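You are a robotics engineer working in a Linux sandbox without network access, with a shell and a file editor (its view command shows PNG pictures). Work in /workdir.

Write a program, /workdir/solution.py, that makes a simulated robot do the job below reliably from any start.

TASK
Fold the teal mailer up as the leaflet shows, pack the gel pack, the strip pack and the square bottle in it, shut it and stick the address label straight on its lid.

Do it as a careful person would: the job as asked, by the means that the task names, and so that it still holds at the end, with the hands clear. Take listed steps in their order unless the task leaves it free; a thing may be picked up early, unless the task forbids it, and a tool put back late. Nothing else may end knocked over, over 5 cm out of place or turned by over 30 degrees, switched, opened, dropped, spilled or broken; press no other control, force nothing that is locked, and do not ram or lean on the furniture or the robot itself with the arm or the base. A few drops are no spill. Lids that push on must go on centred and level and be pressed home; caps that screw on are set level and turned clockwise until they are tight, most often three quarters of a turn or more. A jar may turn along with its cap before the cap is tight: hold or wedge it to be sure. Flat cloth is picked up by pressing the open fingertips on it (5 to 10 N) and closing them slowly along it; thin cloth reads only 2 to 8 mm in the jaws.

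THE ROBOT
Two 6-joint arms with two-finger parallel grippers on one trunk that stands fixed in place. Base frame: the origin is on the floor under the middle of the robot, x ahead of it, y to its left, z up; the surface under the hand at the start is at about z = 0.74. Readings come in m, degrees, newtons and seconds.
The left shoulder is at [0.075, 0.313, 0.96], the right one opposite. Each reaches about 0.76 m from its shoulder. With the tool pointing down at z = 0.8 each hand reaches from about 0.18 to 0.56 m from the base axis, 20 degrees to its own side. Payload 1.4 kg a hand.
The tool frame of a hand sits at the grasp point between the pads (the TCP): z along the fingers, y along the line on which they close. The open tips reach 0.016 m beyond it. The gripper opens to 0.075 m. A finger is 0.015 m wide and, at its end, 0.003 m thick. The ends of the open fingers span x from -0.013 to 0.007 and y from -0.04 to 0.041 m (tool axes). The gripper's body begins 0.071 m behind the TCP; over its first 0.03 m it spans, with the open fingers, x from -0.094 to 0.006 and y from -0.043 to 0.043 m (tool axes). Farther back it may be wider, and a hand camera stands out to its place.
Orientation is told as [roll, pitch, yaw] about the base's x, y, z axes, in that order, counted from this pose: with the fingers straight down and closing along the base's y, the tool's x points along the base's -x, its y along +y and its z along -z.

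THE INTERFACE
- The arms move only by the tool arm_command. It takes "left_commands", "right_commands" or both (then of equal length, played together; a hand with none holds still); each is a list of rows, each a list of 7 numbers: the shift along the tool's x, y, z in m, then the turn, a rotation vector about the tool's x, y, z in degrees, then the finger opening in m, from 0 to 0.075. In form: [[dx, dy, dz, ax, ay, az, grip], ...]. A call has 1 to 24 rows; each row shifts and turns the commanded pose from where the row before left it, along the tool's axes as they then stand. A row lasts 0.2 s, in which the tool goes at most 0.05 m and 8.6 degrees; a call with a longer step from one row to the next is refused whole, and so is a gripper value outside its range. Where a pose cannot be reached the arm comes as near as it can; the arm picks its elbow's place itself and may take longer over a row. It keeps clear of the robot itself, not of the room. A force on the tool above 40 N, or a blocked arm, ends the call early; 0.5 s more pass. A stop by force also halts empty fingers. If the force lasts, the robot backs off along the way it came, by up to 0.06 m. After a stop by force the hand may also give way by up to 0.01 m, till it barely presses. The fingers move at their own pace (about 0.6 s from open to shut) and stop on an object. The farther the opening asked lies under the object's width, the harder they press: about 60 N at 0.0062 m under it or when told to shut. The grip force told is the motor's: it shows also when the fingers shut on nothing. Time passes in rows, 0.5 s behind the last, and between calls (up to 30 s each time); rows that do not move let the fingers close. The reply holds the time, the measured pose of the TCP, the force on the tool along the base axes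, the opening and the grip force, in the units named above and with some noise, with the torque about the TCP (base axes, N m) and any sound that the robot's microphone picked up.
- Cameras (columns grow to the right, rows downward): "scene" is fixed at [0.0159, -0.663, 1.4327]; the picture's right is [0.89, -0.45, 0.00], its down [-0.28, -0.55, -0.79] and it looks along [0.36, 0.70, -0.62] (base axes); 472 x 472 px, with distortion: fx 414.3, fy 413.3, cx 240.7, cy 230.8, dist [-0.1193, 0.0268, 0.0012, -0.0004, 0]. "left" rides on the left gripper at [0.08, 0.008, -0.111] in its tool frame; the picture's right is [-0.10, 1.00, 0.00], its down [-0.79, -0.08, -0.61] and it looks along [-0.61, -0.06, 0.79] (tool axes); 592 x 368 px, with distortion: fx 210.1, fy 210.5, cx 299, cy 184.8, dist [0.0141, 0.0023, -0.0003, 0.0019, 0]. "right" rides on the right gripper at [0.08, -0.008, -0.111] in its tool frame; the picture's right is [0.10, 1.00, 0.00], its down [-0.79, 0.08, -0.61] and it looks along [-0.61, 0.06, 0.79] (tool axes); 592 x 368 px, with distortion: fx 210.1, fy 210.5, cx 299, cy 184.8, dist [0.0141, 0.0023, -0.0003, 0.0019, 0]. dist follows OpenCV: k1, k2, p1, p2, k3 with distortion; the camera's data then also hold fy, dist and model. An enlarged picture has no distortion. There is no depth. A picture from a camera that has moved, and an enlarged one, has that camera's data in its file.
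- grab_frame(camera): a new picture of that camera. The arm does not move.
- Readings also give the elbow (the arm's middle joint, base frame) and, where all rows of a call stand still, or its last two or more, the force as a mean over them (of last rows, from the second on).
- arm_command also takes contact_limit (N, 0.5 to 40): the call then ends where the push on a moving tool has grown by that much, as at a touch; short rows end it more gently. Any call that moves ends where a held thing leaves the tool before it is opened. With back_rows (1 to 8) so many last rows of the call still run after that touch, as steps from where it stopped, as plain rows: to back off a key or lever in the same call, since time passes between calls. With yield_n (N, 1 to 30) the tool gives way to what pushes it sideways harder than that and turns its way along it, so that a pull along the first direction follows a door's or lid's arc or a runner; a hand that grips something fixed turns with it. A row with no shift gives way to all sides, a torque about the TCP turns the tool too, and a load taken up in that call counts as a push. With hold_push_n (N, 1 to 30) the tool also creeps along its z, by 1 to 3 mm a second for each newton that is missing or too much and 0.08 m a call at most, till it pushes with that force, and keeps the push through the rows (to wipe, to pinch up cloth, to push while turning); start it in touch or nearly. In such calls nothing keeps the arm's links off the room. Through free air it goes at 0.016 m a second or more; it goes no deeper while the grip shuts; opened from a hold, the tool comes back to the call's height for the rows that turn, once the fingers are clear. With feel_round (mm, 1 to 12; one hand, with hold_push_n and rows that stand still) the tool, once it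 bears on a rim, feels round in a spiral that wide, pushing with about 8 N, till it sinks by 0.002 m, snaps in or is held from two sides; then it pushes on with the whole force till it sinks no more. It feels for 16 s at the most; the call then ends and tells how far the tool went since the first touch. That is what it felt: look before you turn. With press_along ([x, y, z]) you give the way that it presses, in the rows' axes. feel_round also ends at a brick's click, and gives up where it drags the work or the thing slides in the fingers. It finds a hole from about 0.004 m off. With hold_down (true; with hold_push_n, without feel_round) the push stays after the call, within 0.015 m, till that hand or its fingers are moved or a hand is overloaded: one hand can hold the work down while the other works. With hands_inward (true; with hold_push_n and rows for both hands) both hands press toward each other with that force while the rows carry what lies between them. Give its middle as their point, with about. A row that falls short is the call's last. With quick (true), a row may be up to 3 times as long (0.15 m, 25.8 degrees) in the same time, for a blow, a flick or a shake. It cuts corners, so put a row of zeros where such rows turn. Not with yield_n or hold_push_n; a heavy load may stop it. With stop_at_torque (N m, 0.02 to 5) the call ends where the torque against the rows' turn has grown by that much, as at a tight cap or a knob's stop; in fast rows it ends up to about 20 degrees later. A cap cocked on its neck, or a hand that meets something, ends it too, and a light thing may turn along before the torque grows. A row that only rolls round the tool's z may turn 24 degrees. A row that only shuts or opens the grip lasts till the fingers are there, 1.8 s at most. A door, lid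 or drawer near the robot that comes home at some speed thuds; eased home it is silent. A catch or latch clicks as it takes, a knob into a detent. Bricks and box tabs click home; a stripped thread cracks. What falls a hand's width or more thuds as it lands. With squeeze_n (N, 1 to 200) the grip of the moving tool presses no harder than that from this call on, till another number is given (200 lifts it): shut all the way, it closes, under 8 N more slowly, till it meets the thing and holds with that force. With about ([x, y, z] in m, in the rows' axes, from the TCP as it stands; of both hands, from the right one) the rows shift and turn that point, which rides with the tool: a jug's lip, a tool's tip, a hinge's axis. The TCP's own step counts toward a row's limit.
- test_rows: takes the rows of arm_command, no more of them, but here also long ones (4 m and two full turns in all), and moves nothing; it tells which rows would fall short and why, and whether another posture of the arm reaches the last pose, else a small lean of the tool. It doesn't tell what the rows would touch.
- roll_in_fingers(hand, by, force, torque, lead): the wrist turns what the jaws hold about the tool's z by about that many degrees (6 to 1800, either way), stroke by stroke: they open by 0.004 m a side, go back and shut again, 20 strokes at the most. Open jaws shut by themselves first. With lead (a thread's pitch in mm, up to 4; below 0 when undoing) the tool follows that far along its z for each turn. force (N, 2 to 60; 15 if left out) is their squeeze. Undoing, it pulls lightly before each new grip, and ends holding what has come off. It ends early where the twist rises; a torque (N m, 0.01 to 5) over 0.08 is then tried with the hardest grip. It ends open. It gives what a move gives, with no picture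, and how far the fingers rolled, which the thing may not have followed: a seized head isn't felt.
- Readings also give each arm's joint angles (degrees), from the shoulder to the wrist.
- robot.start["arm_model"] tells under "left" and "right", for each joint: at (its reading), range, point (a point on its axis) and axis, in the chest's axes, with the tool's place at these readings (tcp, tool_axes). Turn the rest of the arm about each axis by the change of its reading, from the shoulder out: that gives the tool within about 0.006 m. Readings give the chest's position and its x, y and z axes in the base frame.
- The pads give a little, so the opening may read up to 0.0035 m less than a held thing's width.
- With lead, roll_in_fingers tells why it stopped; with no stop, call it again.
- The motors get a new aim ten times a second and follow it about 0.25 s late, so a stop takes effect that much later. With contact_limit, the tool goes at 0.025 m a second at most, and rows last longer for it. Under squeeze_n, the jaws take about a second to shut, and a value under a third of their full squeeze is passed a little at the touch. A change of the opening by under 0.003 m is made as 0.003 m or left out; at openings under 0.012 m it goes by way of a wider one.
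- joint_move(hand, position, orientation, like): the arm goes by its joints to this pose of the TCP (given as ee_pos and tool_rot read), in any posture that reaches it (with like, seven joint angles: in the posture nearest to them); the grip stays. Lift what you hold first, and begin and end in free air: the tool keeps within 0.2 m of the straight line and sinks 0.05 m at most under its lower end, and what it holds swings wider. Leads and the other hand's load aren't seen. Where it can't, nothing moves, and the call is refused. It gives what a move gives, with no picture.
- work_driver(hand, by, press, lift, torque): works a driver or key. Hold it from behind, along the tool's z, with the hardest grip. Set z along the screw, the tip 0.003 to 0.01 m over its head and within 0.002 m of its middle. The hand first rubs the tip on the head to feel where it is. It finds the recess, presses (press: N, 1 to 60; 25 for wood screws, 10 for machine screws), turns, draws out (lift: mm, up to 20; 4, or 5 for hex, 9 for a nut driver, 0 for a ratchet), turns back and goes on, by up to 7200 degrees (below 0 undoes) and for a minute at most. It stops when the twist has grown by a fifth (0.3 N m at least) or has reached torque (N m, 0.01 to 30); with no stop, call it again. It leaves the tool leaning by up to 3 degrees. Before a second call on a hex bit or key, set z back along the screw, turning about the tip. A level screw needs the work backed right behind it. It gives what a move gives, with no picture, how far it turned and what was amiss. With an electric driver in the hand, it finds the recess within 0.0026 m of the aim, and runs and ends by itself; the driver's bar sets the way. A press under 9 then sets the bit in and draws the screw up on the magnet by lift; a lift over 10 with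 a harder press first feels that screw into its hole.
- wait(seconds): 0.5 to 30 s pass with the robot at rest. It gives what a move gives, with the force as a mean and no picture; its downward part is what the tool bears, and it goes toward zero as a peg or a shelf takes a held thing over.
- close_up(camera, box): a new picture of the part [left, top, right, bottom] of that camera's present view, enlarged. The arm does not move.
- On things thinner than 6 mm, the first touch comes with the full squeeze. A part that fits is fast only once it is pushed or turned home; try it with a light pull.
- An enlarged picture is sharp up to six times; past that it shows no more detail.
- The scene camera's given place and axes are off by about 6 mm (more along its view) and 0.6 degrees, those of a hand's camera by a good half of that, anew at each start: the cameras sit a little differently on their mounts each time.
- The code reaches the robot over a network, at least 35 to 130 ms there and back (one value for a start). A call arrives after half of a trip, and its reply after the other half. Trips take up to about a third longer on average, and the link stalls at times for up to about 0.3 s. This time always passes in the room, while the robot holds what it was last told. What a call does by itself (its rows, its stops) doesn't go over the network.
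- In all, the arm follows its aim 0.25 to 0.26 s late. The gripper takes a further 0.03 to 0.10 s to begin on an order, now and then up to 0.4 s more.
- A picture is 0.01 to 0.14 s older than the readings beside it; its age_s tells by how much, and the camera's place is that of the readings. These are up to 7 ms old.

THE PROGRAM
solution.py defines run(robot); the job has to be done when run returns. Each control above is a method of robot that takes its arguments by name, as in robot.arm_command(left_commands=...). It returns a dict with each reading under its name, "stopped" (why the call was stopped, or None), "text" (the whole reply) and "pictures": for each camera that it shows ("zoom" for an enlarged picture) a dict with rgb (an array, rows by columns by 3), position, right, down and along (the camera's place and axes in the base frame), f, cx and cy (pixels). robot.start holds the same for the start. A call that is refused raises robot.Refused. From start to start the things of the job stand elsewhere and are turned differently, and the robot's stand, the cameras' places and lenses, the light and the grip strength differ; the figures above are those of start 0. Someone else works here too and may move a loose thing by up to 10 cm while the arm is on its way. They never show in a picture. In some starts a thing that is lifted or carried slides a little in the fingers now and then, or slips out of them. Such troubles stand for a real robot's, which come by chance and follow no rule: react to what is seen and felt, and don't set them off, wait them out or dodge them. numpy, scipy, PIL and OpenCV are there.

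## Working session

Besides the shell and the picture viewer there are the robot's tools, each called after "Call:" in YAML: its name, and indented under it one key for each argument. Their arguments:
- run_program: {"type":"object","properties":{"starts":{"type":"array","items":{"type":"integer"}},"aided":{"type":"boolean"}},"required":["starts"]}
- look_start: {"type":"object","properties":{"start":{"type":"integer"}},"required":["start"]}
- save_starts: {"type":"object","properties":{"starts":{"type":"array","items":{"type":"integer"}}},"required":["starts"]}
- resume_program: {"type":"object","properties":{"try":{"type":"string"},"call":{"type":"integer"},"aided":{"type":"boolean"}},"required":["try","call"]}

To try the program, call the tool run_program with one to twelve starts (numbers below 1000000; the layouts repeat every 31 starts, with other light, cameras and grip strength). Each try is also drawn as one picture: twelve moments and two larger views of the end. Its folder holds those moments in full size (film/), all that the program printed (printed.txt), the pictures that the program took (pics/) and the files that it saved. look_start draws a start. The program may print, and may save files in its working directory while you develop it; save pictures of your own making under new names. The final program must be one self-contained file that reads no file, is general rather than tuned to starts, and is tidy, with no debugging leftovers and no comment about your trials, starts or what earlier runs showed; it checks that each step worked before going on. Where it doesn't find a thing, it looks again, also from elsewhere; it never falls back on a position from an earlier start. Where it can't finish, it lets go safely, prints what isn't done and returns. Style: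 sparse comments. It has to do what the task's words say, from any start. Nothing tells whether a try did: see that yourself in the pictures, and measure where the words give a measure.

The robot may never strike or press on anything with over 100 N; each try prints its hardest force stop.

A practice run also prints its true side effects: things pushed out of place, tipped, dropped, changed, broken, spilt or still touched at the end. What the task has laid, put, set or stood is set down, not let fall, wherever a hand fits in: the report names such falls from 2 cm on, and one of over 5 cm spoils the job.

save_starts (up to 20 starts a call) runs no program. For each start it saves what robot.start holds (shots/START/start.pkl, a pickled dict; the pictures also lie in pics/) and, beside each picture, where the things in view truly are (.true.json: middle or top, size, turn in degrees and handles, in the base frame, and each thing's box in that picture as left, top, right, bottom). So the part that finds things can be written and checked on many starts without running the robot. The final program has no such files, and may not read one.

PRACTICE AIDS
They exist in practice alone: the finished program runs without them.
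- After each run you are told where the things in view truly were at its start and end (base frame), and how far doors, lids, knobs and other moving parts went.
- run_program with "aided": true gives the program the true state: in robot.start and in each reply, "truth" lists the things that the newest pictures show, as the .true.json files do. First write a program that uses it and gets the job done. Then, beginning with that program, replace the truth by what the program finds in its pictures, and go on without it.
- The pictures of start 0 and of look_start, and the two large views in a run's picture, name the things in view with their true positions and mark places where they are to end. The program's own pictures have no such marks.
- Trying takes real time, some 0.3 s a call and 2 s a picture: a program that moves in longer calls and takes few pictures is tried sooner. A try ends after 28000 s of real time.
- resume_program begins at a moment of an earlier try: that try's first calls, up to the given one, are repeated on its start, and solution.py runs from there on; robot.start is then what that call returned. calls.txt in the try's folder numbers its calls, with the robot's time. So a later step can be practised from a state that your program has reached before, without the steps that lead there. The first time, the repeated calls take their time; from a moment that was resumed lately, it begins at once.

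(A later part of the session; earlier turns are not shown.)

Call:
run_program:
  starts: [1025,1017,149,133,2,33,64,25,56,9,40,71]
  aided: true

```text
start 1025: the program ran to its end; ended at 97 s after 59 calls; force stops 0; side effects: wj label is still touched; picture: runs/149_start1025/film.png
truly, at the start (base frame, m): teal mailer middle [0.463, 0.005, 0.741], turned -92.0 degrees; gel pack middle [0.575, 0.401, 0.748], turned 18.0 degrees; teal mailer inside top [0.467, 0.005, 0.743], turned -92.0 degrees; strip pack middle [0.446, 0.375, 0.748], turned 92.0 degrees; square bottle middle [0.378, 0.274, 0.755], turned 161.0 degrees; address label middle [0.491, -0.381, 0.815], turned -102.0 degrees; manifold lid middle [0.393, 0.774, 0.765], turned -90.0 degrees; label feeder middle [0.527, -0.389, 0.777], turned -102.0 degrees; teal mailer right inner wall middle [0.458, -0.187, 0.741], turned to 0.0 degrees (shut 90.0, open 0.0); teal mailer right wall top middle [0.459, -0.155, 0.741], turned to 0.0 degrees (shut 90.0, open 0.0); stopcock holder middle [0.5, 0.79, 0.748], turned -90.0 degrees; teal mailer right front ear middle [0.378, -0.112, 0.741], turned to -0.0 degrees (shut 90.0, open 0.0); teal mailer right outer wall middle [0.46, -0.123, 0.741], turned to -0.0 degrees (shut 90.0, open 0.0); teal mailer right back ear middle [0.541, -0.116, 0.741], turned to 0.0 degrees (shut 90.0, open 0.0); gauge holder middle [0.59, 0.81, 0.749], turned -90.0 degrees
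truly, at the end (base frame, m): teal mailer middle [0.463, 0.005, 0.741], turned -92.0 degrees; gel pack middle [0.575, 0.401, 0.748], turned 18.0 degrees; teal mailer inside top [0.467, 0.005, 0.743], turned -92.0 degrees; strip pack middle [0.446, 0.375, 0.748], turned 92.0 degrees; square bottle middle [0.378, 0.274, 0.755], turned 161.0 degrees; address label middle [0.39, -0.011, 0.855], turned -88.0 degrees; teal mailer left front ear middle [0.385, 0.126, 0.741], turned to -0.0 degrees (shut 90.0, open 0.0); teal mailer left outer wall middle [0.467, 0.132, 0.741], turned to -0.0 degrees (shut 90.0, open 0.0); teal mailer left wall top middle [0.468, 0.164, 0.741], turned to 0.0 degrees (shut 90.0, open 0.0); teal mailer front wall middle [0.381, 0.007, 0.741], turned to 0.0 degrees (shut 90.0, open 0.0); teal mailer right front ear middle [0.378, -0.112, 0.741], turned to -0.0 degrees (shut 90.0, open 0.0); teal mailer left inner wall middle [0.469, 0.196, 0.741], turned to 0.0 degrees (shut 90.0, open 0.0); teal mailer left back ear middle [0.548, 0.121, 0.741], turned to 0.0 degrees (shut 90.0, open 0.0); teal mailer right outer wall middle [0.46, -0.123, 0.741], turned to -0.0 degrees (shut 90.0, open 0.0); teal mailer right wall top middle [0.459, -0.155, 0.741], turned to 0.0 degrees (shut 90.0, open 0.0); teal mailer back wall middle [0.546, 0.002, 0.741], turned to -0.0 degrees (shut 90.0, open 0.0)
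truly, parts that move: teal mailer right inner wall turns from 90 (shut) to 0 (open) degrees: 0 at the start, 0 to 0 on the way, 0 at the end; teal mailer right wall top turns from 90 (shut) to 0 (open) degrees: 0 at the start, 0 to 0 on the way, 0 at the end; teal mailer right front ear turns from 90 (shut) to 0 (open) degrees: -0 at the start, -0 to -0 on the way, -0 at the end; teal mailer right outer wall turns from 90 (shut) to 0 (open) degrees: -0 at the start, -0 to -0 on the way, -0 at the end; teal mailer right back ear turns from 90 (shut) to 0 (open) degrees: 0 at the start, 0 to 0 on the way, 0 at the end; teal mailer left front ear turns from 90 (shut) to 0 (open) degrees: -0 at the start, -0 to -0 on the way, -0 at the end; teal mailer left inner wall turns from 90 (shut) to 0 (open) degrees: 0 at the start, 0 to 0 on the way, 0 at the end; teal mailer left wall top turns from 90 (shut) to 0 (open) degrees: 0 at the start, 0 to 0 on the way, 0 at the end

start 1017: the program ran to its end; ended at 106 s after 60 calls; force stops 0; side effects: wj label is still touched; picture: runs/149_start1017/film.png
truly, at the start (base frame, m): teal mailer middle [0.461, -0.19, 0.741], turned -86.0 degrees; gel pack middle [0.649, 0.195, 0.748], turned 21.0 degrees; teal mailer inside top [0.465, -0.189, 0.743], turned -86.0 degrees; strip pack middle [0.532, 0.152, 0.748], turned -115.0 degrees; square bottle middle [0.396, 0.109, 0.755], turned -140.0 degrees; address label middle [0.613, -0.503, 0.815], turned -80.0 degrees; teal mailer front wall middle [0.379, -0.196, 0.741], turned to 0.0 degrees (shut 90.0, open 0.0); teal mailer left front ear middle [0.371, -0.077, 0.741], turned to -0.0 degrees (shut 90.0, open 0.0); teal mailer right front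 ear middle [0.389, -0.314, 0.741], turned to -0.0 degrees (shut 90.0, open 0.0); teal mailer left outer wall middle [0.452, -0.063, 0.741], turned to -0.0 degrees (shut 90.0, open 0.0); teal mailer right outer wall middle [0.471, -0.317, 0.741], turned to -0.0 degrees (shut 90.0, open 0.0); teal mailer left wall top middle [0.449, -0.03, 0.741], turned to 0.0 degrees (shut 90.0, open 0.0); teal mailer back wall middle [0.544, -0.184, 0.741], turned to -0.0 degrees (shut 90.0, open 0.0); teal mailer right wall top middle [0.473, -0.349, 0.741], turned to 0.0 degrees (shut 90.0, open 0.0); teal mailer left inner wall middle [0.447, 0.001, 0.741], turned to 0.0 degrees (shut 90.0, open 0.0); teal mailer left back ear middle [0.534, -0.065, 0.741], turned to 0.0 degrees (shut 90.0, open 0.0)
truly, at the end (base frame, m): teal mailer middle [0.461, -0.19, 0.741], turned -86.0 degrees; gel pack middle [0.649, 0.195, 0.748], turned 21.0 degrees; teal mailer inside top [0.465, -0.189, 0.743], turned -86.0 degrees; strip pack middle [0.532, 0.152, 0.748], turned -115.0 degrees; square bottle middle [0.396, 0.109, 0.755], turned -140.0 degrees; address label middle [0.378, -0.014, 0.856], turned -85.0 degrees; teal mailer left front ear middle [0.371, -0.077, 0.741], turned to -0.0 degrees (shut 90.0, open 0.0); teal mailer left wall top middle [0.449, -0.03, 0.741], turned to 0.0 degrees (shut 90.0, open 0.0); teal mailer left outer wall middle [0.452, -0.063, 0.741], turned to -0.0 degrees (shut 90.0, open 0.0); teal mailer left inner wall middle [0.447, 0.001, 0.741], turned to 0.0 degrees (shut 90.0, open 0.0); teal mailer front wall middle [0.379, -0.196, 0.741], turned to 0.0 degrees (shut 90.0, open 0.0); teal mailer left back ear middle [0.534, -0.065, 0.741], turned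 to 0.0 degrees (shut 90.0, open 0.0); teal mailer back wall middle [0.544, -0.184, 0.741], turned to -0.0 degrees (shut 90.0, open 0.0); teal mailer right front ear middle [0.389, -0.314, 0.741], turned to -0.0 degrees (shut 90.0, open 0.0); teal mailer left lid wing middle [0.618, -0.07, 0.741], turned to 0.0 degrees (shut 90.0, open 0.0); teal mailer right outer wall middle [0.471, -0.317, 0.741], turned to -0.0 degrees (shut 90.0, open 0.0)
truly, parts that move: teal mailer front wall turns from 90 (shut) to 0 (open) degrees: 0 at the start, 0 to 0 on the way, 0 at the end; teal mailer left front ear turns from 90 (shut) to 0 (open) degrees: -0 at the start, -0 to -0 on the way, -0 at the end; teal mailer right front ear turns from 90 (shut) to 0 (open) degrees: -0 at the start, -0 to -0 on the way, -0 at the end; teal mailer left outer wall turns from 90 (shut) to 0 (open) degrees: -0 at the start, -0 to -0 on the way, -0 at the end; teal mailer right outer wall turns from 90 (shut) to 0 (open) degrees: -0 at the start, -0 to -0 on the way, -0 at the end; teal mailer left wall top turns from 90 (shut) to 0 (open) degrees: 0 at the start, 0 to 0 on the way, 0 at the end; teal mailer back wall turns from 90 (shut) to 0 (open) degrees: -0 at the start, -0 to -0 on the way, -0 at the end; teal mailer right wall top turns from 90 (shut) to 0 (open) degrees: 0 at the start, 0 to 0 on the way, 0 at the end

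start 149: the program ran to its end; ended at 110 s after 60 calls; force stops 0; side effects: wj label is still touched; picture: runs/149_start149/film.png
truly, at the start (base frame, m): teal mailer middle [0.461, -0.19, 0.741], turned -86.0 degrees; gel pack middle [0.649, 0.195, 0.748], turned 21.0 degrees; teal mailer inside top [0.465, -0.189, 0.743], turned -86.0 degrees; strip pack middle [0.532, 0.152, 0.748], turned -115.0 degrees; square bottle middle [0.396, 0.109, 0.755], turned -140.0 degrees; address label middle [0.613, -0.503, 0.815], turned -80.0 degrees; teal mailer front wall middle [0.379, -0.196, 0.741], turned to 0.0 degrees (shut 90.0, open 0.0); teal mailer left front ear middle [0.371, -0.077, 0.741], turned to -0.0 degrees (shut 90.0, open 0.0); teal mailer right front ear middle [0.389, -0.314, 0.741], turned to -0.0 degrees (shut 90.0, open 0.0); teal mailer left outer wall middle [0.452, -0.063, 0.741], turned to -0.0 degrees (shut 90.0, open 0.0); teal mailer right outer wall middle [0.471, -0.317, 0.741], turned to -0.0 degrees (shut 90.0, open 0.0); teal mailer left wall top middle [0.449, -0.03, 0.741], turned to 0.0 degrees (shut 90.0, open 0.0); manifold lid middle [0.393, 0.624, 0.765], turned -90.0 degrees; teal mailer back wall middle [0.544, -0.184, 0.741], turned to -0.0 degrees (shut 90.0, open 0.0); teal mailer right wall top middle [0.473, -0.349, 0.741], turned to 0.0 degrees (shut 90.0, open 0.0); teal mailer left inner wall middle [0.447, 0.001, 0.741], turned to 0.0 degrees (shut 90.0, open 0.0)
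truly, at the end (base frame, m): teal mailer middle [0.461, -0.19, 0.741], turned -86.0 degrees; gel pack middle [0.649, 0.195, 0.748], turned 21.0 degrees; teal mailer inside top [0.465, -0.189, 0.743], turned -86.0 degrees; strip pack middle [0.532, 0.152, 0.748], turned -115.0 degrees; square bottle middle [0.396, 0.109, 0.755], turned -140.0 degrees; address label middle [0.382, -0.017, 0.856], turned -84.0 degrees; teal mailer left front ear middle [0.371, -0.077, 0.741], turned to -0.0 degrees (shut 90.0, open 0.0); teal mailer left outer wall middle [0.452, -0.063, 0.741], turned to -0.0 degrees (shut 90.0, open 0.0); teal mailer left wall top middle [0.449, -0.03, 0.741], turned to 0.0 degrees (shut 90.0, open 0.0); teal mailer left inner wall middle [0.447, 0.001, 0.741], turned to 0.0 degrees (shut 90.0, open 0.0); teal mailer front wall middle [0.379, -0.196, 0.741], turned to 0.0 degrees (shut 90.0, open 0.0); teal mailer left back ear middle [0.534, -0.065, 0.741], turned to 0.0 degrees (shut 90.0, open 0.0); teal mailer back wall middle [0.544, -0.184, 0.741], turned to -0.0 degrees (shut 90.0, open 0.0); teal mailer right front ear middle [0.389, -0.314, 0.741], turned to -0.0 degrees (shut 90.0, open 0.0); teal mailer left lid wing middle [0.618, -0.07, 0.741], turned to 0.0 degrees (shut 90.0, open 0.0); teal mailer right outer wall middle [0.471, -0.317, 0.741], turned to -0.0 degrees (shut 90.0, open 0.0)
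truly, parts that move: teal mailer front wall turns from 90 (shut) to 0 (open) degrees: 0 at the start, 0 to 0 on the way, 0 at the end; teal mailer left front ear turns from 90 (shut) to 0 (open) degrees: -0 at the start, -0 to -0 on the way, -0 at the end; teal mailer right front ear turns from 90 (shut) to 0 (open) degrees: -0 at the start, -0 to -0 on the way, -0 at the end; teal mailer left outer wall turns from 90 (shut) to 0 (open) degrees: -0 at the start, -0 to -0 on the way, -0 at the end; teal mailer right outer wall turns from 90 (shut) to 0 (open) degrees: -0 at the start, -0 to -0 on the way, -0 at the end; teal mailer left wall top turns from 90 (shut) to 0 (open) degrees: 0 at the start, 0 to 0 on the way, 0 at the end; teal mailer back wall turns from 90 (shut) to 0 (open) degrees: -0 at the start, -0 to -0 on the way, -0 at the end; teal mailer right wall top turns from 90 (shut) to 0 (open) degrees: 0 at the start, 0 to 0 on the way, 0 at the end

start 133: the program ran to its end; ended at 97 s after 60 calls; force stops 0; side effects: wj label is still touched; picture: runs/149_start133/film.png
truly, at the start (base frame, m): teal mailer middle [0.445, 0.014, 0.741], turned -60.0 degrees; gel pack middle [0.564, 0.258, 0.75], turned 93.0 degrees; teal mailer inside top [0.449, 0.016, 0.743], turned -60.0 degrees; strip pack middle [0.435, 0.327, 0.748], turned -3.0 degrees; square bottle middle [0.344, 0.281, 0.755], turned 99.0 degrees; address label middle [0.645, -0.225, 0.815], turned -93.0 degrees; teal mailer right front ear middle [0.435, -0.13, 0.741], turned to -0.0 degrees (shut 90.0, open 0.0); manifold lid middle [0.393, 0.774, 0.765], turned -90.0 degrees; teal mailer right inner wall middle [0.542, -0.151, 0.741], turned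 to 0.0 degrees (shut 90.0, open 0.0); teal mailer right wall top middle [0.526, -0.124, 0.741], turned to 0.0 degrees (shut 90.0, open 0.0); teal mailer right outer wall middle [0.51, -0.096, 0.741], turned to -0.0 degrees (shut 90.0, open 0.0); teal mailer front wall middle [0.374, -0.028, 0.741], turned to 0.0 degrees (shut 90.0, open 0.0); teal mailer left inner wall middle [0.348, 0.179, 0.741], turned to -0.0 degrees (shut 90.0, open 0.0)
truly, at the end (base frame, m): teal mailer middle [0.445, 0.014, 0.741], turned -60.0 degrees; gel pack middle [0.564, 0.258, 0.75], turned 93.0 degrees; teal mailer inside top [0.449, 0.016, 0.743], turned -60.0 degrees; strip pack middle [0.435, 0.327, 0.748], turned -3.0 degrees; square bottle middle [0.344, 0.281, 0.755], turned 99.0 degrees; address label middle [0.381, -0.011, 0.854], turned -84.0 degrees; teal mailer left outer wall middle [0.381, 0.124, 0.741], turned to -0.0 degrees (shut 90.0, open 0.0); teal mailer left back ear middle [0.456, 0.158, 0.742], turned to 0.0 degrees (shut 90.0, open 0.0); teal mailer front wall middle [0.374, -0.028, 0.741], turned to 0.0 degrees (shut 90.0, open 0.0); teal mailer left wall top middle [0.364, 0.152, 0.741], turned to -0.0 degrees (shut 90.0, open 0.0); teal mailer left inner wall middle [0.348, 0.179, 0.741], turned to -0.0 degrees (shut 90.0, open 0.0); teal mailer left front ear middle [0.315, 0.075, 0.741], turned to -0.0 degrees (shut 90.0, open 0.0); teal mailer back wall middle [0.517, 0.056, 0.741], turned to -0.0 degrees (shut 90.0, open 0.0); teal mailer right front ear middle [0.435, -0.13, 0.741], turned to -0.0 degrees (shut 90.0, open 0.0); teal mailer left lid wing middle [0.533, 0.191, 0.741], turned to -0.0 degrees (shut 90.0, open 0.0); teal mailer lid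 middle [0.587, 0.097, 0.741], turned to -0.0 degrees (shut 90.0, open 0.0)
truly, parts that move: teal mailer right front ear turns from 90 (shut) to 0 (open) degrees: -0 at the start, -0 to -0 on the way, -0 at the end; teal mailer right inner wall turns from 90 (shut) to 0 (open) degrees: 0 at the start, 0 to 0 on the way, 0 at the end; teal mailer right wall top turns from 90 (shut) to 0 (open) degrees: 0 at the start, 0 to 0 on the way, 0 at the end; teal mailer right outer wall turns from 90 (shut) to 0 (open) degrees: -0 at the start, -0 to -0 on the way, -0 at the end; teal mailer front wall turns from 90 (shut) to 0 (open) degrees: 0 at the start, 0 to 0 on the way, 0 at the end; teal mailer left inner wall turns from 90 (shut) to 0 (open) degrees: -0 at the start, -0 to -0 on the way, -0 at the end; teal mailer left wall top turns from 90 (shut) to 0 (open) degrees: -0 at the start, -0 to -0 on the way, -0 at the end; teal mailer left outer wall turns from 90 (shut) to 0 (open) degrees: -0 at the start, -0 to -0 on the way, -0 at the end

start 2: the program ran to its end; ended at 102 s after 59 calls; force stops 0; side effects: wj label is still touched; picture: runs/149_start2/film.png
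truly, at the start (base frame, m): teal mailer middle [0.463, 0.005, 0.741], turned -92.0 degrees; gel pack middle [0.575, 0.401, 0.748], turned 18.0 degrees; teal mailer inside top [0.467, 0.005, 0.743], turned -92.0 degrees; strip pack middle [0.446, 0.375, 0.748], turned 92.0 degrees; square bottle middle [0.378, 0.274, 0.755], turned 161.0 degrees; address label middle [0.491, -0.381, 0.815], turned -102.0 degrees; teal mailer left front ear middle [0.385, 0.126, 0.741], turned to -0.0 degrees (shut 90.0, open 0.0); teal mailer left inner wall middle [0.469, 0.196, 0.741], turned to 0.0 degrees (shut 90.0, open 0.0); teal mailer left wall top middle [0.468, 0.164, 0.741], turned to 0.0 degrees (shut 90.0, open 0.0); teal mailer left outer wall middle [0.467, 0.132, 0.741], turned to -0.0 degrees (shut 90.0, open 0.0); teal mailer right front ear middle [0.378, -0.112, 0.741], turned to -0.0 degrees (shut 90.0, open 0.0); teal mailer front wall middle [0.381, 0.007, 0.741], turned to 0.0 degrees (shut 90.0, open 0.0); teal mailer left back ear middle [0.548, 0.121, 0.741], turned to 0.0 degrees (shut 90.0, open 0.0); teal mailer right outer wall middle [0.46, -0.123, 0.741], turned to -0.0 degrees (shut 90.0, open 0.0); teal mailer right wall top middle [0.459, -0.155, 0.741], turned to 0.0 degrees (shut 90.0, open 0.0); teal mailer right inner wall middle [0.458, -0.187, 0.741], turned to 0.0 degrees (shut 90.0, open 0.0)
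truly, at the end (base frame, m): teal mailer middle [0.463, 0.005, 0.741], turned -92.0 degrees; gel pack middle [0.575, 0.401, 0.748], turned 18.0 degrees; teal mailer inside top [0.467, 0.005, 0.743], turned -92.0 degrees; strip pack middle [0.446, 0.375, 0.748], turned 92.0 degrees; square bottle middle [0.378, 0.274, 0.755], turned 161.0 degrees; address label middle [0.386, -0.009, 0.855], turned -83.0 degrees; teal mailer left front ear middle [0.385, 0.126, 0.741], turned to -0.0 degrees (shut 90.0, open 0.0); teal mailer left outer wall middle [0.467, 0.132, 0.741], turned to -0.0 degrees (shut 90.0, open 0.0); teal mailer left wall top middle [0.468, 0.164, 0.741], turned to 0.0 degrees (shut 90.0, open 0.0); teal mailer right front ear middle [0.378, -0.112, 0.741], turned to -0.0 degrees (shut 90.0, open 0.0); teal mailer front wall middle [0.381, 0.007, 0.741], turned to 0.0 degrees (shut 90.0, open 0.0); teal mailer left inner wall middle [0.469, 0.196, 0.741], turned to 0.0 degrees (shut 90.0, open 0.0); teal mailer left back ear middle [0.548, 0.121, 0.741], turned to 0.0 degrees (shut 90.0, open 0.0); teal mailer right outer wall middle [0.46, -0.123, 0.741], turned to -0.0 degrees (shut 90.0, open 0.0); teal mailer right wall top middle [0.459, -0.155, 0.741], turned to 0.0 degrees (shut 90.0, open 0.0); teal mailer back wall middle [0.546, 0.002, 0.741], turned to -0.0 degrees (shut 90.0, open 0.0)
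truly, parts that move: teal mailer left front ear turns from 90 (shut) to 0 (open) degrees: -0 at the start, -0 to -0 on the way, -0 at the end; teal mailer left inner wall turns from 90 (shut) to 0 (open) degrees: 0 at the start, 0 to 0 on the way, 0 at the end; teal mailer left wall top turns from 90 (shut) to 0 (open) degrees: 0 at the start, 0 to 0 on the way, 0 at the end; teal mailer left outer wall turns from 90 (shut) to 0 (open) degrees: -0 at the start, -0 to -0 on the way, -0 at the end; teal mailer right front ear turns from 90 (shut) to 0 (open) degrees: -0 at the start, -0 to -0 on the way, -0 at the end; teal mailer front wall turns from 90 (shut) to 0 (open) degrees: 0 at the start, 0 to 0 on the way, 0 at the end; teal mailer left back ear turns from 90 (shut) to 0 (open) degrees: 0 at the start, 0 to 0 on the way, 0 at the end; teal mailer right outer wall turns from 90 (shut) to 0 (open) degrees: -0 at the start, -0 to -0 on the way, -0 at the end

start 33: the program ran to its end; ended at 98 s after 59 calls; force stops 0; side effects: wj label is still touched; picture: runs/149_start33/film.png
truly, at the start (base frame, m): teal mailer middle [0.463, 0.005, 0.741], turned -92.0 degrees; gel pack middle [0.575, 0.401, 0.748], turned 18.0 degrees; teal mailer inside top [0.467, 0.005, 0.743], turned -92.0 degrees; strip pack middle [0.446, 0.375, 0.748], turned 92.0 degrees; square bottle middle [0.378, 0.274, 0.755], turned 161.0 degrees; address label middle [0.491, -0.381, 0.815], turned -102.0 degrees; label feeder middle [0.528, -0.389, 0.777], turned -102.0 degrees; teal mailer right inner wall middle [0.458, -0.187, 0.741], turned to 0.0 degrees (shut 90.0, open 0.0); teal mailer right wall top middle [0.459, -0.155, 0.741], turned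 to 0.0 degrees (shut 90.0, open 0.0); teal mailer right front ear middle [0.378, -0.111, 0.741], turned to -0.0 degrees (shut 90.0, open 0.0); manifold lid middle [0.393, 0.774, 0.765], turned -90.0 degrees; teal mailer right outer wall middle [0.46, -0.123, 0.741], turned to -0.0 degrees (shut 90.0, open 0.0); teal mailer right back ear middle [0.541, -0.116, 0.741], turned to 0.0 degrees (shut 90.0, open 0.0)
truly, at the end (base frame, m): teal mailer middle [0.463, 0.005, 0.741], turned -92.0 degrees; gel pack middle [0.575, 0.401, 0.748], turned 18.0 degrees; teal mailer inside top [0.467, 0.005, 0.743], turned -92.0 degrees; strip pack middle [0.446, 0.375, 0.748], turned 92.0 degrees; square bottle middle [0.378, 0.274, 0.755], turned 161.0 degrees; address label middle [0.387, -0.012, 0.856], turned -87.0 degrees; teal mailer left front ear middle [0.385, 0.126, 0.741], turned to -0.0 degrees (shut 90.0, open 0.0); teal mailer left outer wall middle [0.467, 0.132, 0.741], turned to -0.0 degrees (shut 90.0, open 0.0); teal mailer left wall top middle [0.468, 0.165, 0.741], turned to 0.0 degrees (shut 90.0, open 0.0); teal mailer front wall middle [0.381, 0.007, 0.741], turned to 0.0 degrees (shut 90.0, open 0.0); teal mailer right front ear middle [0.378, -0.111, 0.741], turned to -0.0 degrees (shut 90.0, open 0.0); teal mailer left inner wall middle [0.469, 0.196, 0.741], turned to 0.0 degrees (shut 90.0, open 0.0); teal mailer left back ear middle [0.548, 0.121, 0.741], turned to 0.0 degrees (shut 90.0, open 0.0); teal mailer right outer wall middle [0.46, -0.123, 0.741], turned to -0.0 degrees (shut 90.0, open 0.0); teal mailer right wall top middle [0.459, -0.155, 0.741], turned to 0.0 degrees (shut 90.0, open 0.0); teal mailer back wall middle [0.546, 0.002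, 0.741], turned to -0.0 degrees (shut 90.0, open 0.0)
truly, parts that move: teal mailer right inner wall turns from 90 (shut) to 0 (open) degrees: 0 at the start, 0 to 0 on the way, 0 at the end; teal mailer right wall top turns from 90 (shut) to 0 (open) degrees: 0 at the start, 0 to 0 on the way, 0 at the end; teal mailer right front ear turns from 90 (shut) to 0 (open) degrees: -0 at the start, -0 to -0 on the way, -0 at the end; teal mailer right outer wall turns from 90 (shut) to 0 (open) degrees: -0 at the start, -0 to -0 on the way, -0 at the end; teal mailer right back ear turns from 90 (shut) to 0 (open) degrees: 0 at the start, 0 to 0 on the way, 0 at the end; teal mailer left front ear turns from 90 (shut) to 0 (open) degrees: -0 at the start, -0 to -0 on the way, -0 at the end; teal mailer left inner wall turns from 90 (shut) to 0 (open) degrees: 0 at the start, 0 to 0 on the way, 0 at the end; teal mailer left wall top turns from 90 (shut) to 0 (open) degrees: 0 at the start, 0 to 0 on the way, 0 at the end

start 64: the program ran to its end; ended at 96 s after 59 calls; force stops 0; side effects: wj label is still touched; picture: runs/149_start64/film.png
truly, at the start (base frame, m): teal mailer middle [0.463, 0.005, 0.741], turned -92.0 degrees; gel pack middle [0.575, 0.401, 0.748], turned 18.0 degrees; teal mailer inside top [0.467, 0.005, 0.743], turned -92.0 degrees; strip pack middle [0.446, 0.375, 0.748], turned 92.0 degrees; square bottle middle [0.378, 0.274, 0.755], turned 161.0 degrees; address label middle [0.491, -0.381, 0.815], turned -102.0 degrees; label feeder middle [0.528, -0.389, 0.777], turned -102.0 degrees; teal mailer left front ear middle [0.385, 0.126, 0.741], turned to -0.0 degrees (shut 90.0, open 0.0); teal mailer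 left inner wall middle [0.469, 0.196, 0.741], turned to 0.0 degrees (shut 90.0, open 0.0); teal mailer left wall top middle [0.468, 0.165, 0.741], turned to 0.0 degrees (shut 90.0, open 0.0); teal mailer left outer wall middle [0.467, 0.132, 0.741], turned to -0.0 degrees (shut 90.0, open 0.0); teal mailer right inner wall middle [0.458, -0.187, 0.741], turned to 0.0 degrees (shut 90.0, open 0.0); teal mailer front wall middle [0.381, 0.007, 0.741], turned to 0.0 degrees (shut 90.0, open 0.0); teal mailer right wall top middle [0.459, -0.155, 0.741], turned to 0.0 degrees (shut 90.0, open 0.0); teal mailer left back ear middle [0.548, 0.121, 0.741], turned to 0.0 degrees (shut 90.0, open 0.0); teal mailer right front ear middle [0.378, -0.111, 0.741], turned to -0.0 degrees (shut 90.0, open 0.0)
truly, at the end (base frame, m): teal mailer middle [0.463, 0.005, 0.741], turned -92.0 degrees; gel pack middle [0.575, 0.401, 0.748], turned 18.0 degrees; teal mailer inside top [0.467, 0.005, 0.743], turned -92.0 degrees; strip pack middle [0.446, 0.375, 0.748], turned 92.0 degrees; square bottle middle [0.378, 0.274, 0.755], turned 161.0 degrees; address label middle [0.389, -0.012, 0.855], turned -86.0 degrees; teal mailer left front ear middle [0.385, 0.126, 0.741], turned to -0.0 degrees (shut 90.0, open 0.0); teal mailer left outer wall middle [0.467, 0.132, 0.741], turned to -0.0 degrees (shut 90.0, open 0.0); teal mailer left wall top middle [0.468, 0.165, 0.741], turned to 0.0 degrees (shut 90.0, open 0.0); teal mailer right front ear middle [0.378, -0.111, 0.741], turned to -0.0 degrees (shut 90.0, open 0.0); teal mailer front wall middle [0.381, 0.007, 0.741], turned to 0.0 degrees (shut 90.0, open 0.0); teal mailer left inner wall middle [0.469, 0.196, 0.741], turned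 to 0.0 degrees (shut 90.0, open 0.0); teal mailer left back ear middle [0.548, 0.121, 0.741], turned to 0.0 degrees (shut 90.0, open 0.0); teal mailer right outer wall middle [0.46, -0.123, 0.741], turned to -0.0 degrees (shut 90.0, open 0.0); teal mailer right wall top middle [0.459, -0.155, 0.741], turned to 0.0 degrees (shut 90.0, open 0.0); teal mailer right inner wall middle [0.458, -0.187, 0.741], turned to 0.0 degrees (shut 90.0, open 0.0)
truly, parts that move: teal mailer left front ear turns from 90 (shut) to 0 (open) degrees: -0 at the start, -0 to -0 on the way, -0 at the end; teal mailer left inner wall turns from 90 (shut) to 0 (open) degrees: 0 at the start, 0 to 0 on the way, 0 at the end; teal mailer left wall top turns from 90 (shut) to 0 (open) degrees: 0 at the start, 0 to 0 on the way, 0 at the end; teal mailer left outer wall turns from 90 (shut) to 0 (open) degrees: -0 at the start, -0 to -0 on the way, -0 at the end; teal mailer right inner wall turns from 90 (shut) to 0 (open) degrees: 0 at the start, 0 to 0 on the way, 0 at the end; teal mailer front wall turns from 90 (shut) to 0 (open) degrees: 0 at the start, 0 to 0 on the way, 0 at the end; teal mailer right wall top turns from 90 (shut) to 0 (open) degrees: 0 at the start, 0 to 0 on the way, 0 at the end; teal mailer left back ear turns from 90 (shut) to 0 (open) degrees: 0 at the start, 0 to 0 on the way, 0 at the end

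start 25: the program ran to its end; ended at 104 s after 60 calls; force stops 0; side effects: wj label is still touched; picture: runs/149_start25/film.png
truly, at the start (base frame, m): teal mailer middle [0.461, -0.19, 0.741], turned -86.0 degrees; gel pack middle [0.649, 0.195, 0.748], turned 21.0 degrees; teal mailer inside top [0.465, -0.189, 0.743], turned -86.0 degrees; strip pack middle [0.532, 0.152, 0.748], turned -115.0 degrees; square bottle middle [0.396, 0.109, 0.755], turned -140.0 degrees; address label middle [0.613, -0.503, 0.815], turned -80.0 degrees; teal mailer front wall middle [0.379, -0.196, 0.741], turned to 0.0 degrees (shut 90.0, open 0.0); teal mailer right front ear middle [0.389, -0.314, 0.741], turned to -0.0 degrees (shut 90.0, open 0.0); teal mailer left front ear middle [0.371, -0.077, 0.741], turned to -0.0 degrees (shut 90.0, open 0.0); teal mailer right outer wall middle [0.471, -0.317, 0.741], turned to -0.0 degrees (shut 90.0, open 0.0); teal mailer left outer wall middle [0.452, -0.063, 0.741], turned to -0.0 degrees (shut 90.0, open 0.0); teal mailer right wall top middle [0.473, -0.349, 0.741], turned to 0.0 degrees (shut 90.0, open 0.0); teal mailer back wall middle [0.544, -0.184, 0.741], turned to -0.0 degrees (shut 90.0, open 0.0); teal mailer left wall top middle [0.449, -0.03, 0.741], turned to 0.0 degrees (shut 90.0, open 0.0); teal mailer right inner wall middle [0.475, -0.381, 0.741], turned to 0.0 degrees (shut 90.0, open 0.0); teal mailer right back ear middle [0.551, -0.302, 0.741], turned to 0.0 degrees (shut 90.0, open 0.0)
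truly, at the end (base frame, m): teal mailer middle [0.461, -0.19, 0.741], turned -86.0 degrees; gel pack middle [0.649, 0.195, 0.748], turned 21.0 degrees; teal mailer inside top [0.465, -0.189, 0.743], turned -86.0 degrees; strip pack middle [0.532, 0.152, 0.748], turned -115.0 degrees; square bottle middle [0.396, 0.109, 0.755], turned -140.0 degrees; address label middle [0.377, -0.011, 0.856], turned -79.0 degrees; teal mailer left front ear middle [0.371, -0.077, 0.741], turned to -0.0 degrees (shut 90.0, open 0.0); teal mailer left wall top middle [0.449, -0.03, 0.741], turned to 0.0 degrees (shut 90.0, open 0.0); teal mailer left outer wall middle [0.452, -0.063, 0.741], turned to -0.0 degrees (shut 90.0, open 0.0); teal mailer left inner wall middle [0.447, 0.001, 0.741], turned to 0.0 degrees (shut 90.0, open 0.0); teal mailer front wall middle [0.379, -0.196, 0.741], turned to 0.0 degrees (shut 90.0, open 0.0); teal mailer left back ear middle [0.534, -0.065, 0.741], turned to 0.0 degrees (shut 90.0, open 0.0); teal mailer back wall middle [0.544, -0.184, 0.741], turned to -0.0 degrees (shut 90.0, open 0.0); teal mailer right front ear middle [0.389, -0.314, 0.741], turned to -0.0 degrees (shut 90.0, open 0.0); teal mailer left lid wing middle [0.618, -0.07, 0.741], turned to 0.0 degrees (shut 90.0, open 0.0); teal mailer right outer wall middle [0.471, -0.317, 0.741], turned to -0.0 degrees (shut 90.0, open 0.0)
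truly, parts that move: teal mailer front wall turns from 90 (shut) to 0 (open) degrees: 0 at the start, 0 to 0 on the way, 0 at the end; teal mailer right front ear turns from 90 (shut) to 0 (open) degrees: -0 at the start, -0 to -0 on the way, -0 at the end; teal mailer left front ear turns from 90 (shut) to 0 (open) degrees: -0 at the start, -0 to -0 on the way, -0 at the end; teal mailer right outer wall turns from 90 (shut) to 0 (open) degrees: -0 at the start, -0 to -0 on the way, -0 at the end; teal mailer left outer wall turns from 90 (shut) to 0 (open) degrees: -0 at the start, -0 to -0 on the way, -0 at the end; teal mailer right wall top turns from 90 (shut) to 0 (open) degrees: 0 at the start, 0 to 0 on the way, 0 at the end; teal mailer back wall turns from 90 (shut) to 0 (open) degrees: -0 at the start, -0 to -0 on the way, -0 at the end; teal mailer left wall top turns from 90 (shut) to 0 (open) degrees: 0 at the start, 0 to 0 on the way, 0 at the end

start 56: the program ran to its end; ended at 105 s after 60 calls; force stops 0; side effects: wj label is still touched; picture: runs/149_start56/film.png
truly, at the start (base frame, m): teal mailer middle [0.461, -0.19, 0.741], turned -86.0 degrees; gel pack middle [0.649, 0.195, 0.748], turned 21.0 degrees; teal mailer inside top [0.465, -0.189, 0.743], turned -86.0 degrees; strip pack middle [0.532, 0.152, 0.748], turned -115.0 degrees; square bottle middle [0.396, 0.109, 0.755], turned -140.0 degrees; address label middle [0.613, -0.503, 0.815], turned -80.0 degrees; manifold lid middle [0.393, 0.624, 0.765], turned -90.0 degrees; teal mailer right front ear middle [0.389, -0.314, 0.741], turned to -0.0 degrees (shut 90.0, open 0.0); stopcock holder middle [0.5, 0.64, 0.748], turned -90.0 degrees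; teal mailer right inner wall middle [0.475, -0.381, 0.741], turned to 0.0 degrees (shut 90.0, open 0.0); teal mailer right wall top middle [0.473, -0.349, 0.741], turned to 0.0 degrees (shut 90.0, open 0.0); teal mailer right outer wall middle [0.471, -0.317, 0.741], turned to -0.0 degrees (shut 90.0, open 0.0); teal mailer front wall middle [0.379, -0.196, 0.741], turned to 0.0 degrees (shut 90.0, open 0.0); gauge holder middle [0.59, 0.66, 0.749], turned -90.0 degrees
truly, at the end (base frame, m): teal mailer middle [0.461, -0.19, 0.741], turned -86.0 degrees; gel pack middle [0.649, 0.195, 0.748], turned 21.0 degrees; teal mailer inside top [0.465, -0.189, 0.743], turned -86.0 degrees; strip pack middle [0.532, 0.152, 0.748], turned -115.0 degrees; square bottle middle [0.396, 0.109, 0.755], turned -140.0 degrees; address label middle [0.377, -0.015, 0.855], turned -83.0 degrees; teal mailer left front ear middle [0.371, -0.077, 0.741], turned to -0.0 degrees (shut 90.0, open 0.0); teal mailer left wall top middle [0.449, -0.03, 0.741], turned to 0.0 degrees (shut 90.0, open 0.0); teal mailer left outer wall middle [0.452, -0.063, 0.741], turned to -0.0 degrees (shut 90.0, open 0.0); teal mailer left inner wall middle [0.447, 0.001, 0.741], turned to 0.0 degrees (shut 90.0, open 0.0); teal mailer front wall middle [0.379, -0.196, 0.741], turned to 0.0 degrees (shut 90.0, open 0.0); teal mailer left back ear middle [0.534, -0.065, 0.741], turned to 0.0 degrees (shut 90.0, open 0.0); teal mailer back wall middle [0.544, -0.184, 0.741], turned to -0.0 degrees (shut 90.0, open 0.0); teal mailer right front ear middle [0.389, -0.314, 0.741], turned to -0.0 degrees (shut 90.0, open 0.0); teal mailer left lid wing middle [0.618, -0.07, 0.741], turned to 0.0 degrees (shut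 90.0, open 0.0); teal mailer right outer wall middle [0.471, -0.317, 0.741], turned to -0.0 degrees (shut 90.0, open 0.0)
truly, parts that move: teal mailer right front ear turns from 90 (shut) to 0 (open) degrees: -0 at the start, -0 to -0 on the way, -0 at the end; teal mailer right inner wall turns from 90 (shut) to 0 (open) degrees: 0 at the start, 0 to 0 on the way, 0 at the end; teal mailer right wall top turns from 90 (shut) to 0 (open) degrees: 0 at the start, 0 to 0 on the way, 0 at the end; teal mailer right outer wall turns from 90 (shut) to 0 (open) degrees: -0 at the start, -0 to -0 on the way, -0 at the end; teal mailer front wall turns from 90 (shut) to 0 (open) degrees: 0 at the start, 0 to 0 on the way, 0 at the end; teal mailer left front ear turns from 90 (shut) to 0 (open) degrees: -0 at the start, -0 to -0 on the way, -0 at the end; teal mailer right back ear turns from 90 (shut) to 0 (open) degrees: 0 at the start, 0 to 0 on the way, 0 at the end; teal mailer back wall turns from 90 (shut) to 0 (open) degrees: -0 at the start, -0 to -0 on the way, -0 at the end

start 9: the program ran to its end; ended at 99 s after 60 calls; force stops 0; side effects: wj label is still touched; picture: runs/149_start9/film.png
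truly, at the start (base frame, m): teal mailer middle [0.445, 0.014, 0.741], turned -60.0 degrees; gel pack middle [0.564, 0.258, 0.75], turned 93.0 degrees; teal mailer inside top [0.449, 0.016, 0.743], turned -60.0 degrees; strip pack middle [0.435, 0.327, 0.748], turned -3.0 degrees; square bottle middle [0.344, 0.281, 0.755], turned 99.0 degrees; address label middle [0.645, -0.225, 0.815], turned -93.0 degrees; teal mailer left inner wall middle [0.348, 0.179, 0.741], turned to -0.0 degrees (shut 90.0, open 0.0); teal mailer left wall top middle [0.364, 0.152, 0.741], turned to -0.0 degrees (shut 90.0, open 0.0); teal mailer left outer wall middle [0.381, 0.124, 0.741], turned to -0.0 degrees (shut 90.0, open 0.0); teal mailer left front ear middle [0.315, 0.075, 0.741], turned to -0.0 degrees (shut 90.0, open 0.0); teal mailer left back ear middle [0.456, 0.158, 0.742], turned to 0.0 degrees (shut 90.0, open 0.0); teal mailer left lid wing middle [0.533, 0.191, 0.741], turned to -0.0 degrees (shut 90.0, open 0.0); teal mailer front wall middle [0.374, -0.028, 0.741], turned to 0.0 degrees (shut 90.0, open 0.0); teal mailer back wall middle [0.517, 0.056, 0.741], turned to -0.0 degrees (shut 90.0, open 0.0); teal mailer lid middle [0.587, 0.097, 0.741], turned to -0.0 degrees (shut 90.0, open 0.0); teal mailer right front ear middle [0.435, -0.13, 0.741], turned to -0.0 degrees (shut 90.0, open 0.0)
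truly, at the end (base frame, m): teal mailer middle [0.445, 0.014, 0.741], turned -60.0 degrees; gel pack middle [0.564, 0.258, 0.75], turned 93.0 degrees; teal mailer inside top [0.449, 0.016, 0.743], turned -60.0 degrees; strip pack middle [0.435, 0.327, 0.748], turned -3.0 degrees; square bottle middle [0.344, 0.281, 0.755], turned 99.0 degrees; address label middle [0.383, -0.012, 0.853], turned -85.0 degrees; teal mailer left outer wall middle [0.381, 0.124, 0.741], turned to -0.0 degrees (shut 90.0, open 0.0); teal mailer left back ear middle [0.456, 0.158, 0.742], turned to 0.0 degrees (shut 90.0, open 0.0); teal mailer front wall middle [0.374, -0.028, 0.741], turned to 0.0 degrees (shut 90.0, open 0.0); teal mailer left wall top middle [0.364, 0.152, 0.741], turned to -0.0 degrees (shut 90.0, open 0.0); teal mailer left inner wall middle [0.348, 0.179, 0.741], turned to -0.0 degrees (shut 90.0, open 0.0); teal mailer left front ear middle [0.315, 0.075, 0.741], turned to -0.0 degrees (shut 90.0, open 0.0); teal mailer back wall middle [0.517, 0.056, 0.741], turned to -0.0 degrees (shut 90.0, open 0.0); teal mailer right front ear middle [0.435, -0.13, 0.741], turned to -0.0 degrees (shut 90.0, open 0.0); teal mailer left lid wing middle [0.533, 0.191, 0.741], turned to -0.0 degrees (shut 90.0, open 0.0); teal mailer lid middle [0.587, 0.097, 0.741], turned to -0.0 degrees (shut 90.0, open 0.0)
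truly, parts that move: teal mailer left inner wall turns from 90 (shut) to 0 (open) degrees: -0 at the start, -0 to -0 on the way, -0 at the end; teal mailer left wall top turns from 90 (shut) to 0 (open) degrees: -0 at the start, -0 to -0 on the way, -0 at the end; teal mailer left outer wall turns from 90 (shut) to 0 (open) degrees: -0 at the start, -0 to -0 on the way, -0 at the end; teal mailer left front ear turns from 90 (shut) to 0 (open) degrees: -0 at the start, -0 to -0 on the way, -0 at the end; teal mailer left back ear turns from 90 (shut) to 0 (open) degrees: 0 at the start, 0 to 0 on the way, 0 at the end; teal mailer left lid wing turns from 90 (shut) to 0 (open) degrees: -0 at the start, -0 to -0 on the way, -0 at the end; teal mailer front wall turns from 90 (shut) to 0 (open) degrees: 0 at the start, 0 to 0 on the way, 0 at the end; teal mailer back wall turns from 90 (shut) to 0 (open) degrees: -0 at the start, -0 to -0 on the way, -0 at the end

start 40: the program ran to its end; ended at 98 s after 60 calls; force stops 0; side effects: wj label is still touched; picture: runs/149_start40/film.png
truly, at the start (base frame, m): teal mailer middle [0.445, 0.014, 0.741], turned -60.0 degrees; gel pack middle [0.564, 0.258, 0.75], turned 93.0 degrees; teal mailer inside top [0.449, 0.016, 0.743], turned -60.0 degrees; strip pack middle [0.435, 0.327, 0.748], turned -3.0 degrees; square bottle middle [0.344, 0.281, 0.755], turned 99.0 degrees; address label middle [0.645, -0.225, 0.815], turned -93.0 degrees; teal mailer left inner wall middle [0.348, 0.179, 0.741], turned to -0.0 degrees (shut 90.0, open 0.0); teal mailer front wall middle [0.374, -0.028, 0.741], turned to 0.0 degrees (shut 90.0, open 0.0); teal mailer left wall top middle [0.364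, 0.152, 0.741], turned to -0.0 degrees (shut 90.0, open 0.0); teal mailer right front ear middle [0.435, -0.13, 0.741], turned to -0.0 degrees (shut 90.0, open 0.0); teal mailer left outer wall middle [0.381, 0.124, 0.741], turned to -0.0 degrees (shut 90.0, open 0.0); teal mailer left front ear middle [0.315, 0.075, 0.741], turned to -0.0 degrees (shut 90.0, open 0.0); teal mailer left back ear middle [0.456, 0.158, 0.742], turned to 0.0 degrees (shut 90.0, open 0.0); teal mailer right outer wall middle [0.51, -0.096, 0.741], turned to -0.0 degrees (shut 90.0, open 0.0); teal mailer right wall top middle [0.526, -0.124, 0.741], turned to 0.0 degrees (shut 90.0, open 0.0); teal mailer left lid wing middle [0.533, 0.191, 0.741], turned to -0.0 degrees (shut 90.0, open 0.0)
truly, at the end (base frame, m): teal mailer middle [0.445, 0.014, 0.741], turned -60.0 degrees; gel pack middle [0.564, 0.258, 0.75], turned 93.0 degrees; teal mailer inside top [0.449, 0.016, 0.743], turned -60.0 degrees; strip pack middle [0.435, 0.327, 0.748], turned -3.0 degrees; square bottle middle [0.344, 0.281, 0.755], turned 99.0 degrees; address label middle [0.382, -0.013, 0.854], turned -85.0 degrees; teal mailer left outer wall middle [0.381, 0.124, 0.741], turned to -0.0 degrees (shut 90.0, open 0.0); teal mailer left back ear middle [0.456, 0.158, 0.742], turned to 0.0 degrees (shut 90.0, open 0.0); teal mailer front wall middle [0.374, -0.028, 0.741], turned to 0.0 degrees (shut 90.0, open 0.0); teal mailer left wall top middle [0.364, 0.152, 0.741], turned to -0.0 degrees (shut 90.0, open 0.0); teal mailer left inner wall middle [0.348, 0.179, 0.741], turned to -0.0 degrees (shut 90.0, open 0.0); teal mailer left front ear middle [0.315, 0.075, 0.741], turned to -0.0 degrees (shut 90.0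, open 0.0); teal mailer right front ear middle [0.435, -0.13, 0.741], turned to -0.0 degrees (shut 90.0, open 0.0); teal mailer back wall middle [0.517, 0.056, 0.741], turned to -0.0 degrees (shut 90.0, open 0.0); teal mailer left lid wing middle [0.533, 0.191, 0.741], turned to -0.0 degrees (shut 90.0, open 0.0); teal mailer right outer wall middle [0.51, -0.096, 0.741], turned to -0.0 degrees (shut 90.0, open 0.0)
truly, parts that move: teal mailer left inner wall turns from 90 (shut) to 0 (open) degrees: -0 at the start, -0 to -0 on the way, -0 at the end; teal mailer front wall turns from 90 (shut) to 0 (open) degrees: 0 at the start, 0 to 0 on the way, 0 at the end; teal mailer left wall top turns from 90 (shut) to 0 (open) degrees: -0 at the start, -0 to -0 on the way, -0 at the end; teal mailer right front ear turns from 90 (shut) to 0 (open) degrees: -0 at the start, -0 to -0 on the way, -0 at the end; teal mailer left outer wall turns from 90 (shut) to 0 (open) degrees: -0 at the start, -0 to -0 on the way, -0 at the end; teal mailer left front ear turns from 90 (shut) to 0 (open) degrees: -0 at the start, -0 to -0 on the way, -0 at the end; teal mailer left back ear turns from 90 (shut) to 0 (open) degrees: 0 at the start, 0 to 0 on the way, 0 at the end; teal mailer right outer wall turns from 90 (shut) to 0 (open) degrees: -0 at the start, -0 to -0 on the way, -0 at the end

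start 71: the program ran to its end; ended at 100 s after 60 calls; force stops 0; side effects: wj label is still touched; picture: runs/149_start71/film.png
truly, at the start (base frame, m): teal mailer middle [0.445, 0.014, 0.741], turned -60.0 degrees; gel pack middle [0.564, 0.258, 0.75], turned 93.0 degrees; teal mailer inside top [0.449, 0.016, 0.743], turned -60.0 degrees; strip pack middle [0.435, 0.327, 0.748], turned -3.0 degrees; square bottle middle [0.344, 0.281, 0.755], turned 99.0 degrees; address label middle [0.645, -0.225, 0.815], turned -93.0 degrees; teal mailer left inner wall middle [0.348, 0.179, 0.741], turned to -0.0 degrees (shut 90.0, open 0.0); teal mailer left wall top middle [0.364, 0.152, 0.741], turned to -0.0 degrees (shut 90.0, open 0.0); teal mailer left outer wall middle [0.381, 0.124, 0.741], turned to -0.0 degrees (shut 90.0, open 0.0); teal mailer left back ear middle [0.456, 0.158, 0.742], turned to 0.0 degrees (shut 90.0, open 0.0); teal mailer left front ear middle [0.315, 0.075, 0.741], turned to -0.0 degrees (shut 90.0, open 0.0); teal mailer left lid wing middle [0.533, 0.191, 0.741], turned to -0.0 degrees (shut 90.0, open 0.0); teal mailer back wall middle [0.517, 0.056, 0.741], turned to -0.0 degrees (shut 90.0, open 0.0); teal mailer front wall middle [0.374, -0.028, 0.741], turned to 0.0 degrees (shut 90.0, open 0.0); teal mailer lid middle [0.587, 0.097, 0.741], turned to -0.0 degrees (shut 90.0, open 0.0); teal mailer tuck flap middle [0.654, 0.137, 0.741], turned to 0.0 degrees (shut 90.0, open 0.0)
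truly, at the end (base frame, m): teal mailer middle [0.445, 0.014, 0.741], turned -60.0 degrees; gel pack middle [0.564, 0.258, 0.75], turned 93.0 degrees; teal mailer inside top [0.449, 0.016, 0.743], turned -60.0 degrees; strip pack middle [0.435, 0.327, 0.748], turned -3.0 degrees; square bottle middle [0.344, 0.281, 0.755], turned 99.0 degrees; address label middle [0.385, -0.014, 0.853], turned -88.0 degrees; teal mailer left outer wall middle [0.381, 0.124, 0.741], turned to -0.0 degrees (shut 90.0, open 0.0); teal mailer left back ear middle [0.456, 0.158, 0.742], turned to 0.0 degrees (shut 90.0, open 0.0); teal mailer front wall middle [0.374, -0.028, 0.741], turned to 0.0 degrees (shut 90.0, open 0.0); teal mailer left wall top middle [0.364, 0.152, 0.741], turned to -0.0 degrees (shut 90.0, open 0.0); teal mailer left inner wall middle [0.348, 0.179, 0.741], turned to -0.0 degrees (shut 90.0, open 0.0); teal mailer left front ear middle [0.315, 0.075, 0.741], turned to -0.0 degrees (shut 90.0, open 0.0); teal mailer right front ear middle [0.435, -0.13, 0.741], turned to -0.0 degrees (shut 90.0, open 0.0); teal mailer back wall middle [0.517, 0.056, 0.741], turned to -0.0 degrees (shut 90.0, open 0.0); teal mailer left lid wing middle [0.533, 0.191, 0.741], turned to -0.0 degrees (shut 90.0, open 0.0); teal mailer right outer wall middle [0.51, -0.096, 0.741], turned to -0.0 degrees (shut 90.0, open 0.0)
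truly, parts that move: teal mailer left inner wall turns from 90 (shut) to 0 (open) degrees: -0 at the start, -0 to -0 on the way, -0 at the end; teal mailer left wall top turns from 90 (shut) to 0 (open) degrees: -0 at the start, -0 to -0 on the way, -0 at the end; teal mailer left outer wall turns from 90 (shut) to 0 (open) degrees: -0 at the start, -0 to -0 on the way, -0 at the end; teal mailer left back ear turns from 90 (shut) to 0 (open) degrees: 0 at the start, 0 to 0 on the way, 0 at the end; teal mailer left front ear turns from 90 (shut) to 0 (open) degrees: -0 at the start, -0 to -0 on the way, -0 at the end; teal mailer left lid wing turns from 90 (shut) to 0 (open) degrees: -0 at the start, -0 to -0 on the way, -0 at the end; teal mailer back wall turns from 90 (shut) to 0 (open) degrees: -0 at the start, -0 to -0 on the way, -0 at the end; teal mailer front wall turns from 90 (shut) to 0 (open) degrees: 0 at the start, 0 to 0 on the way, 0 at the end
```

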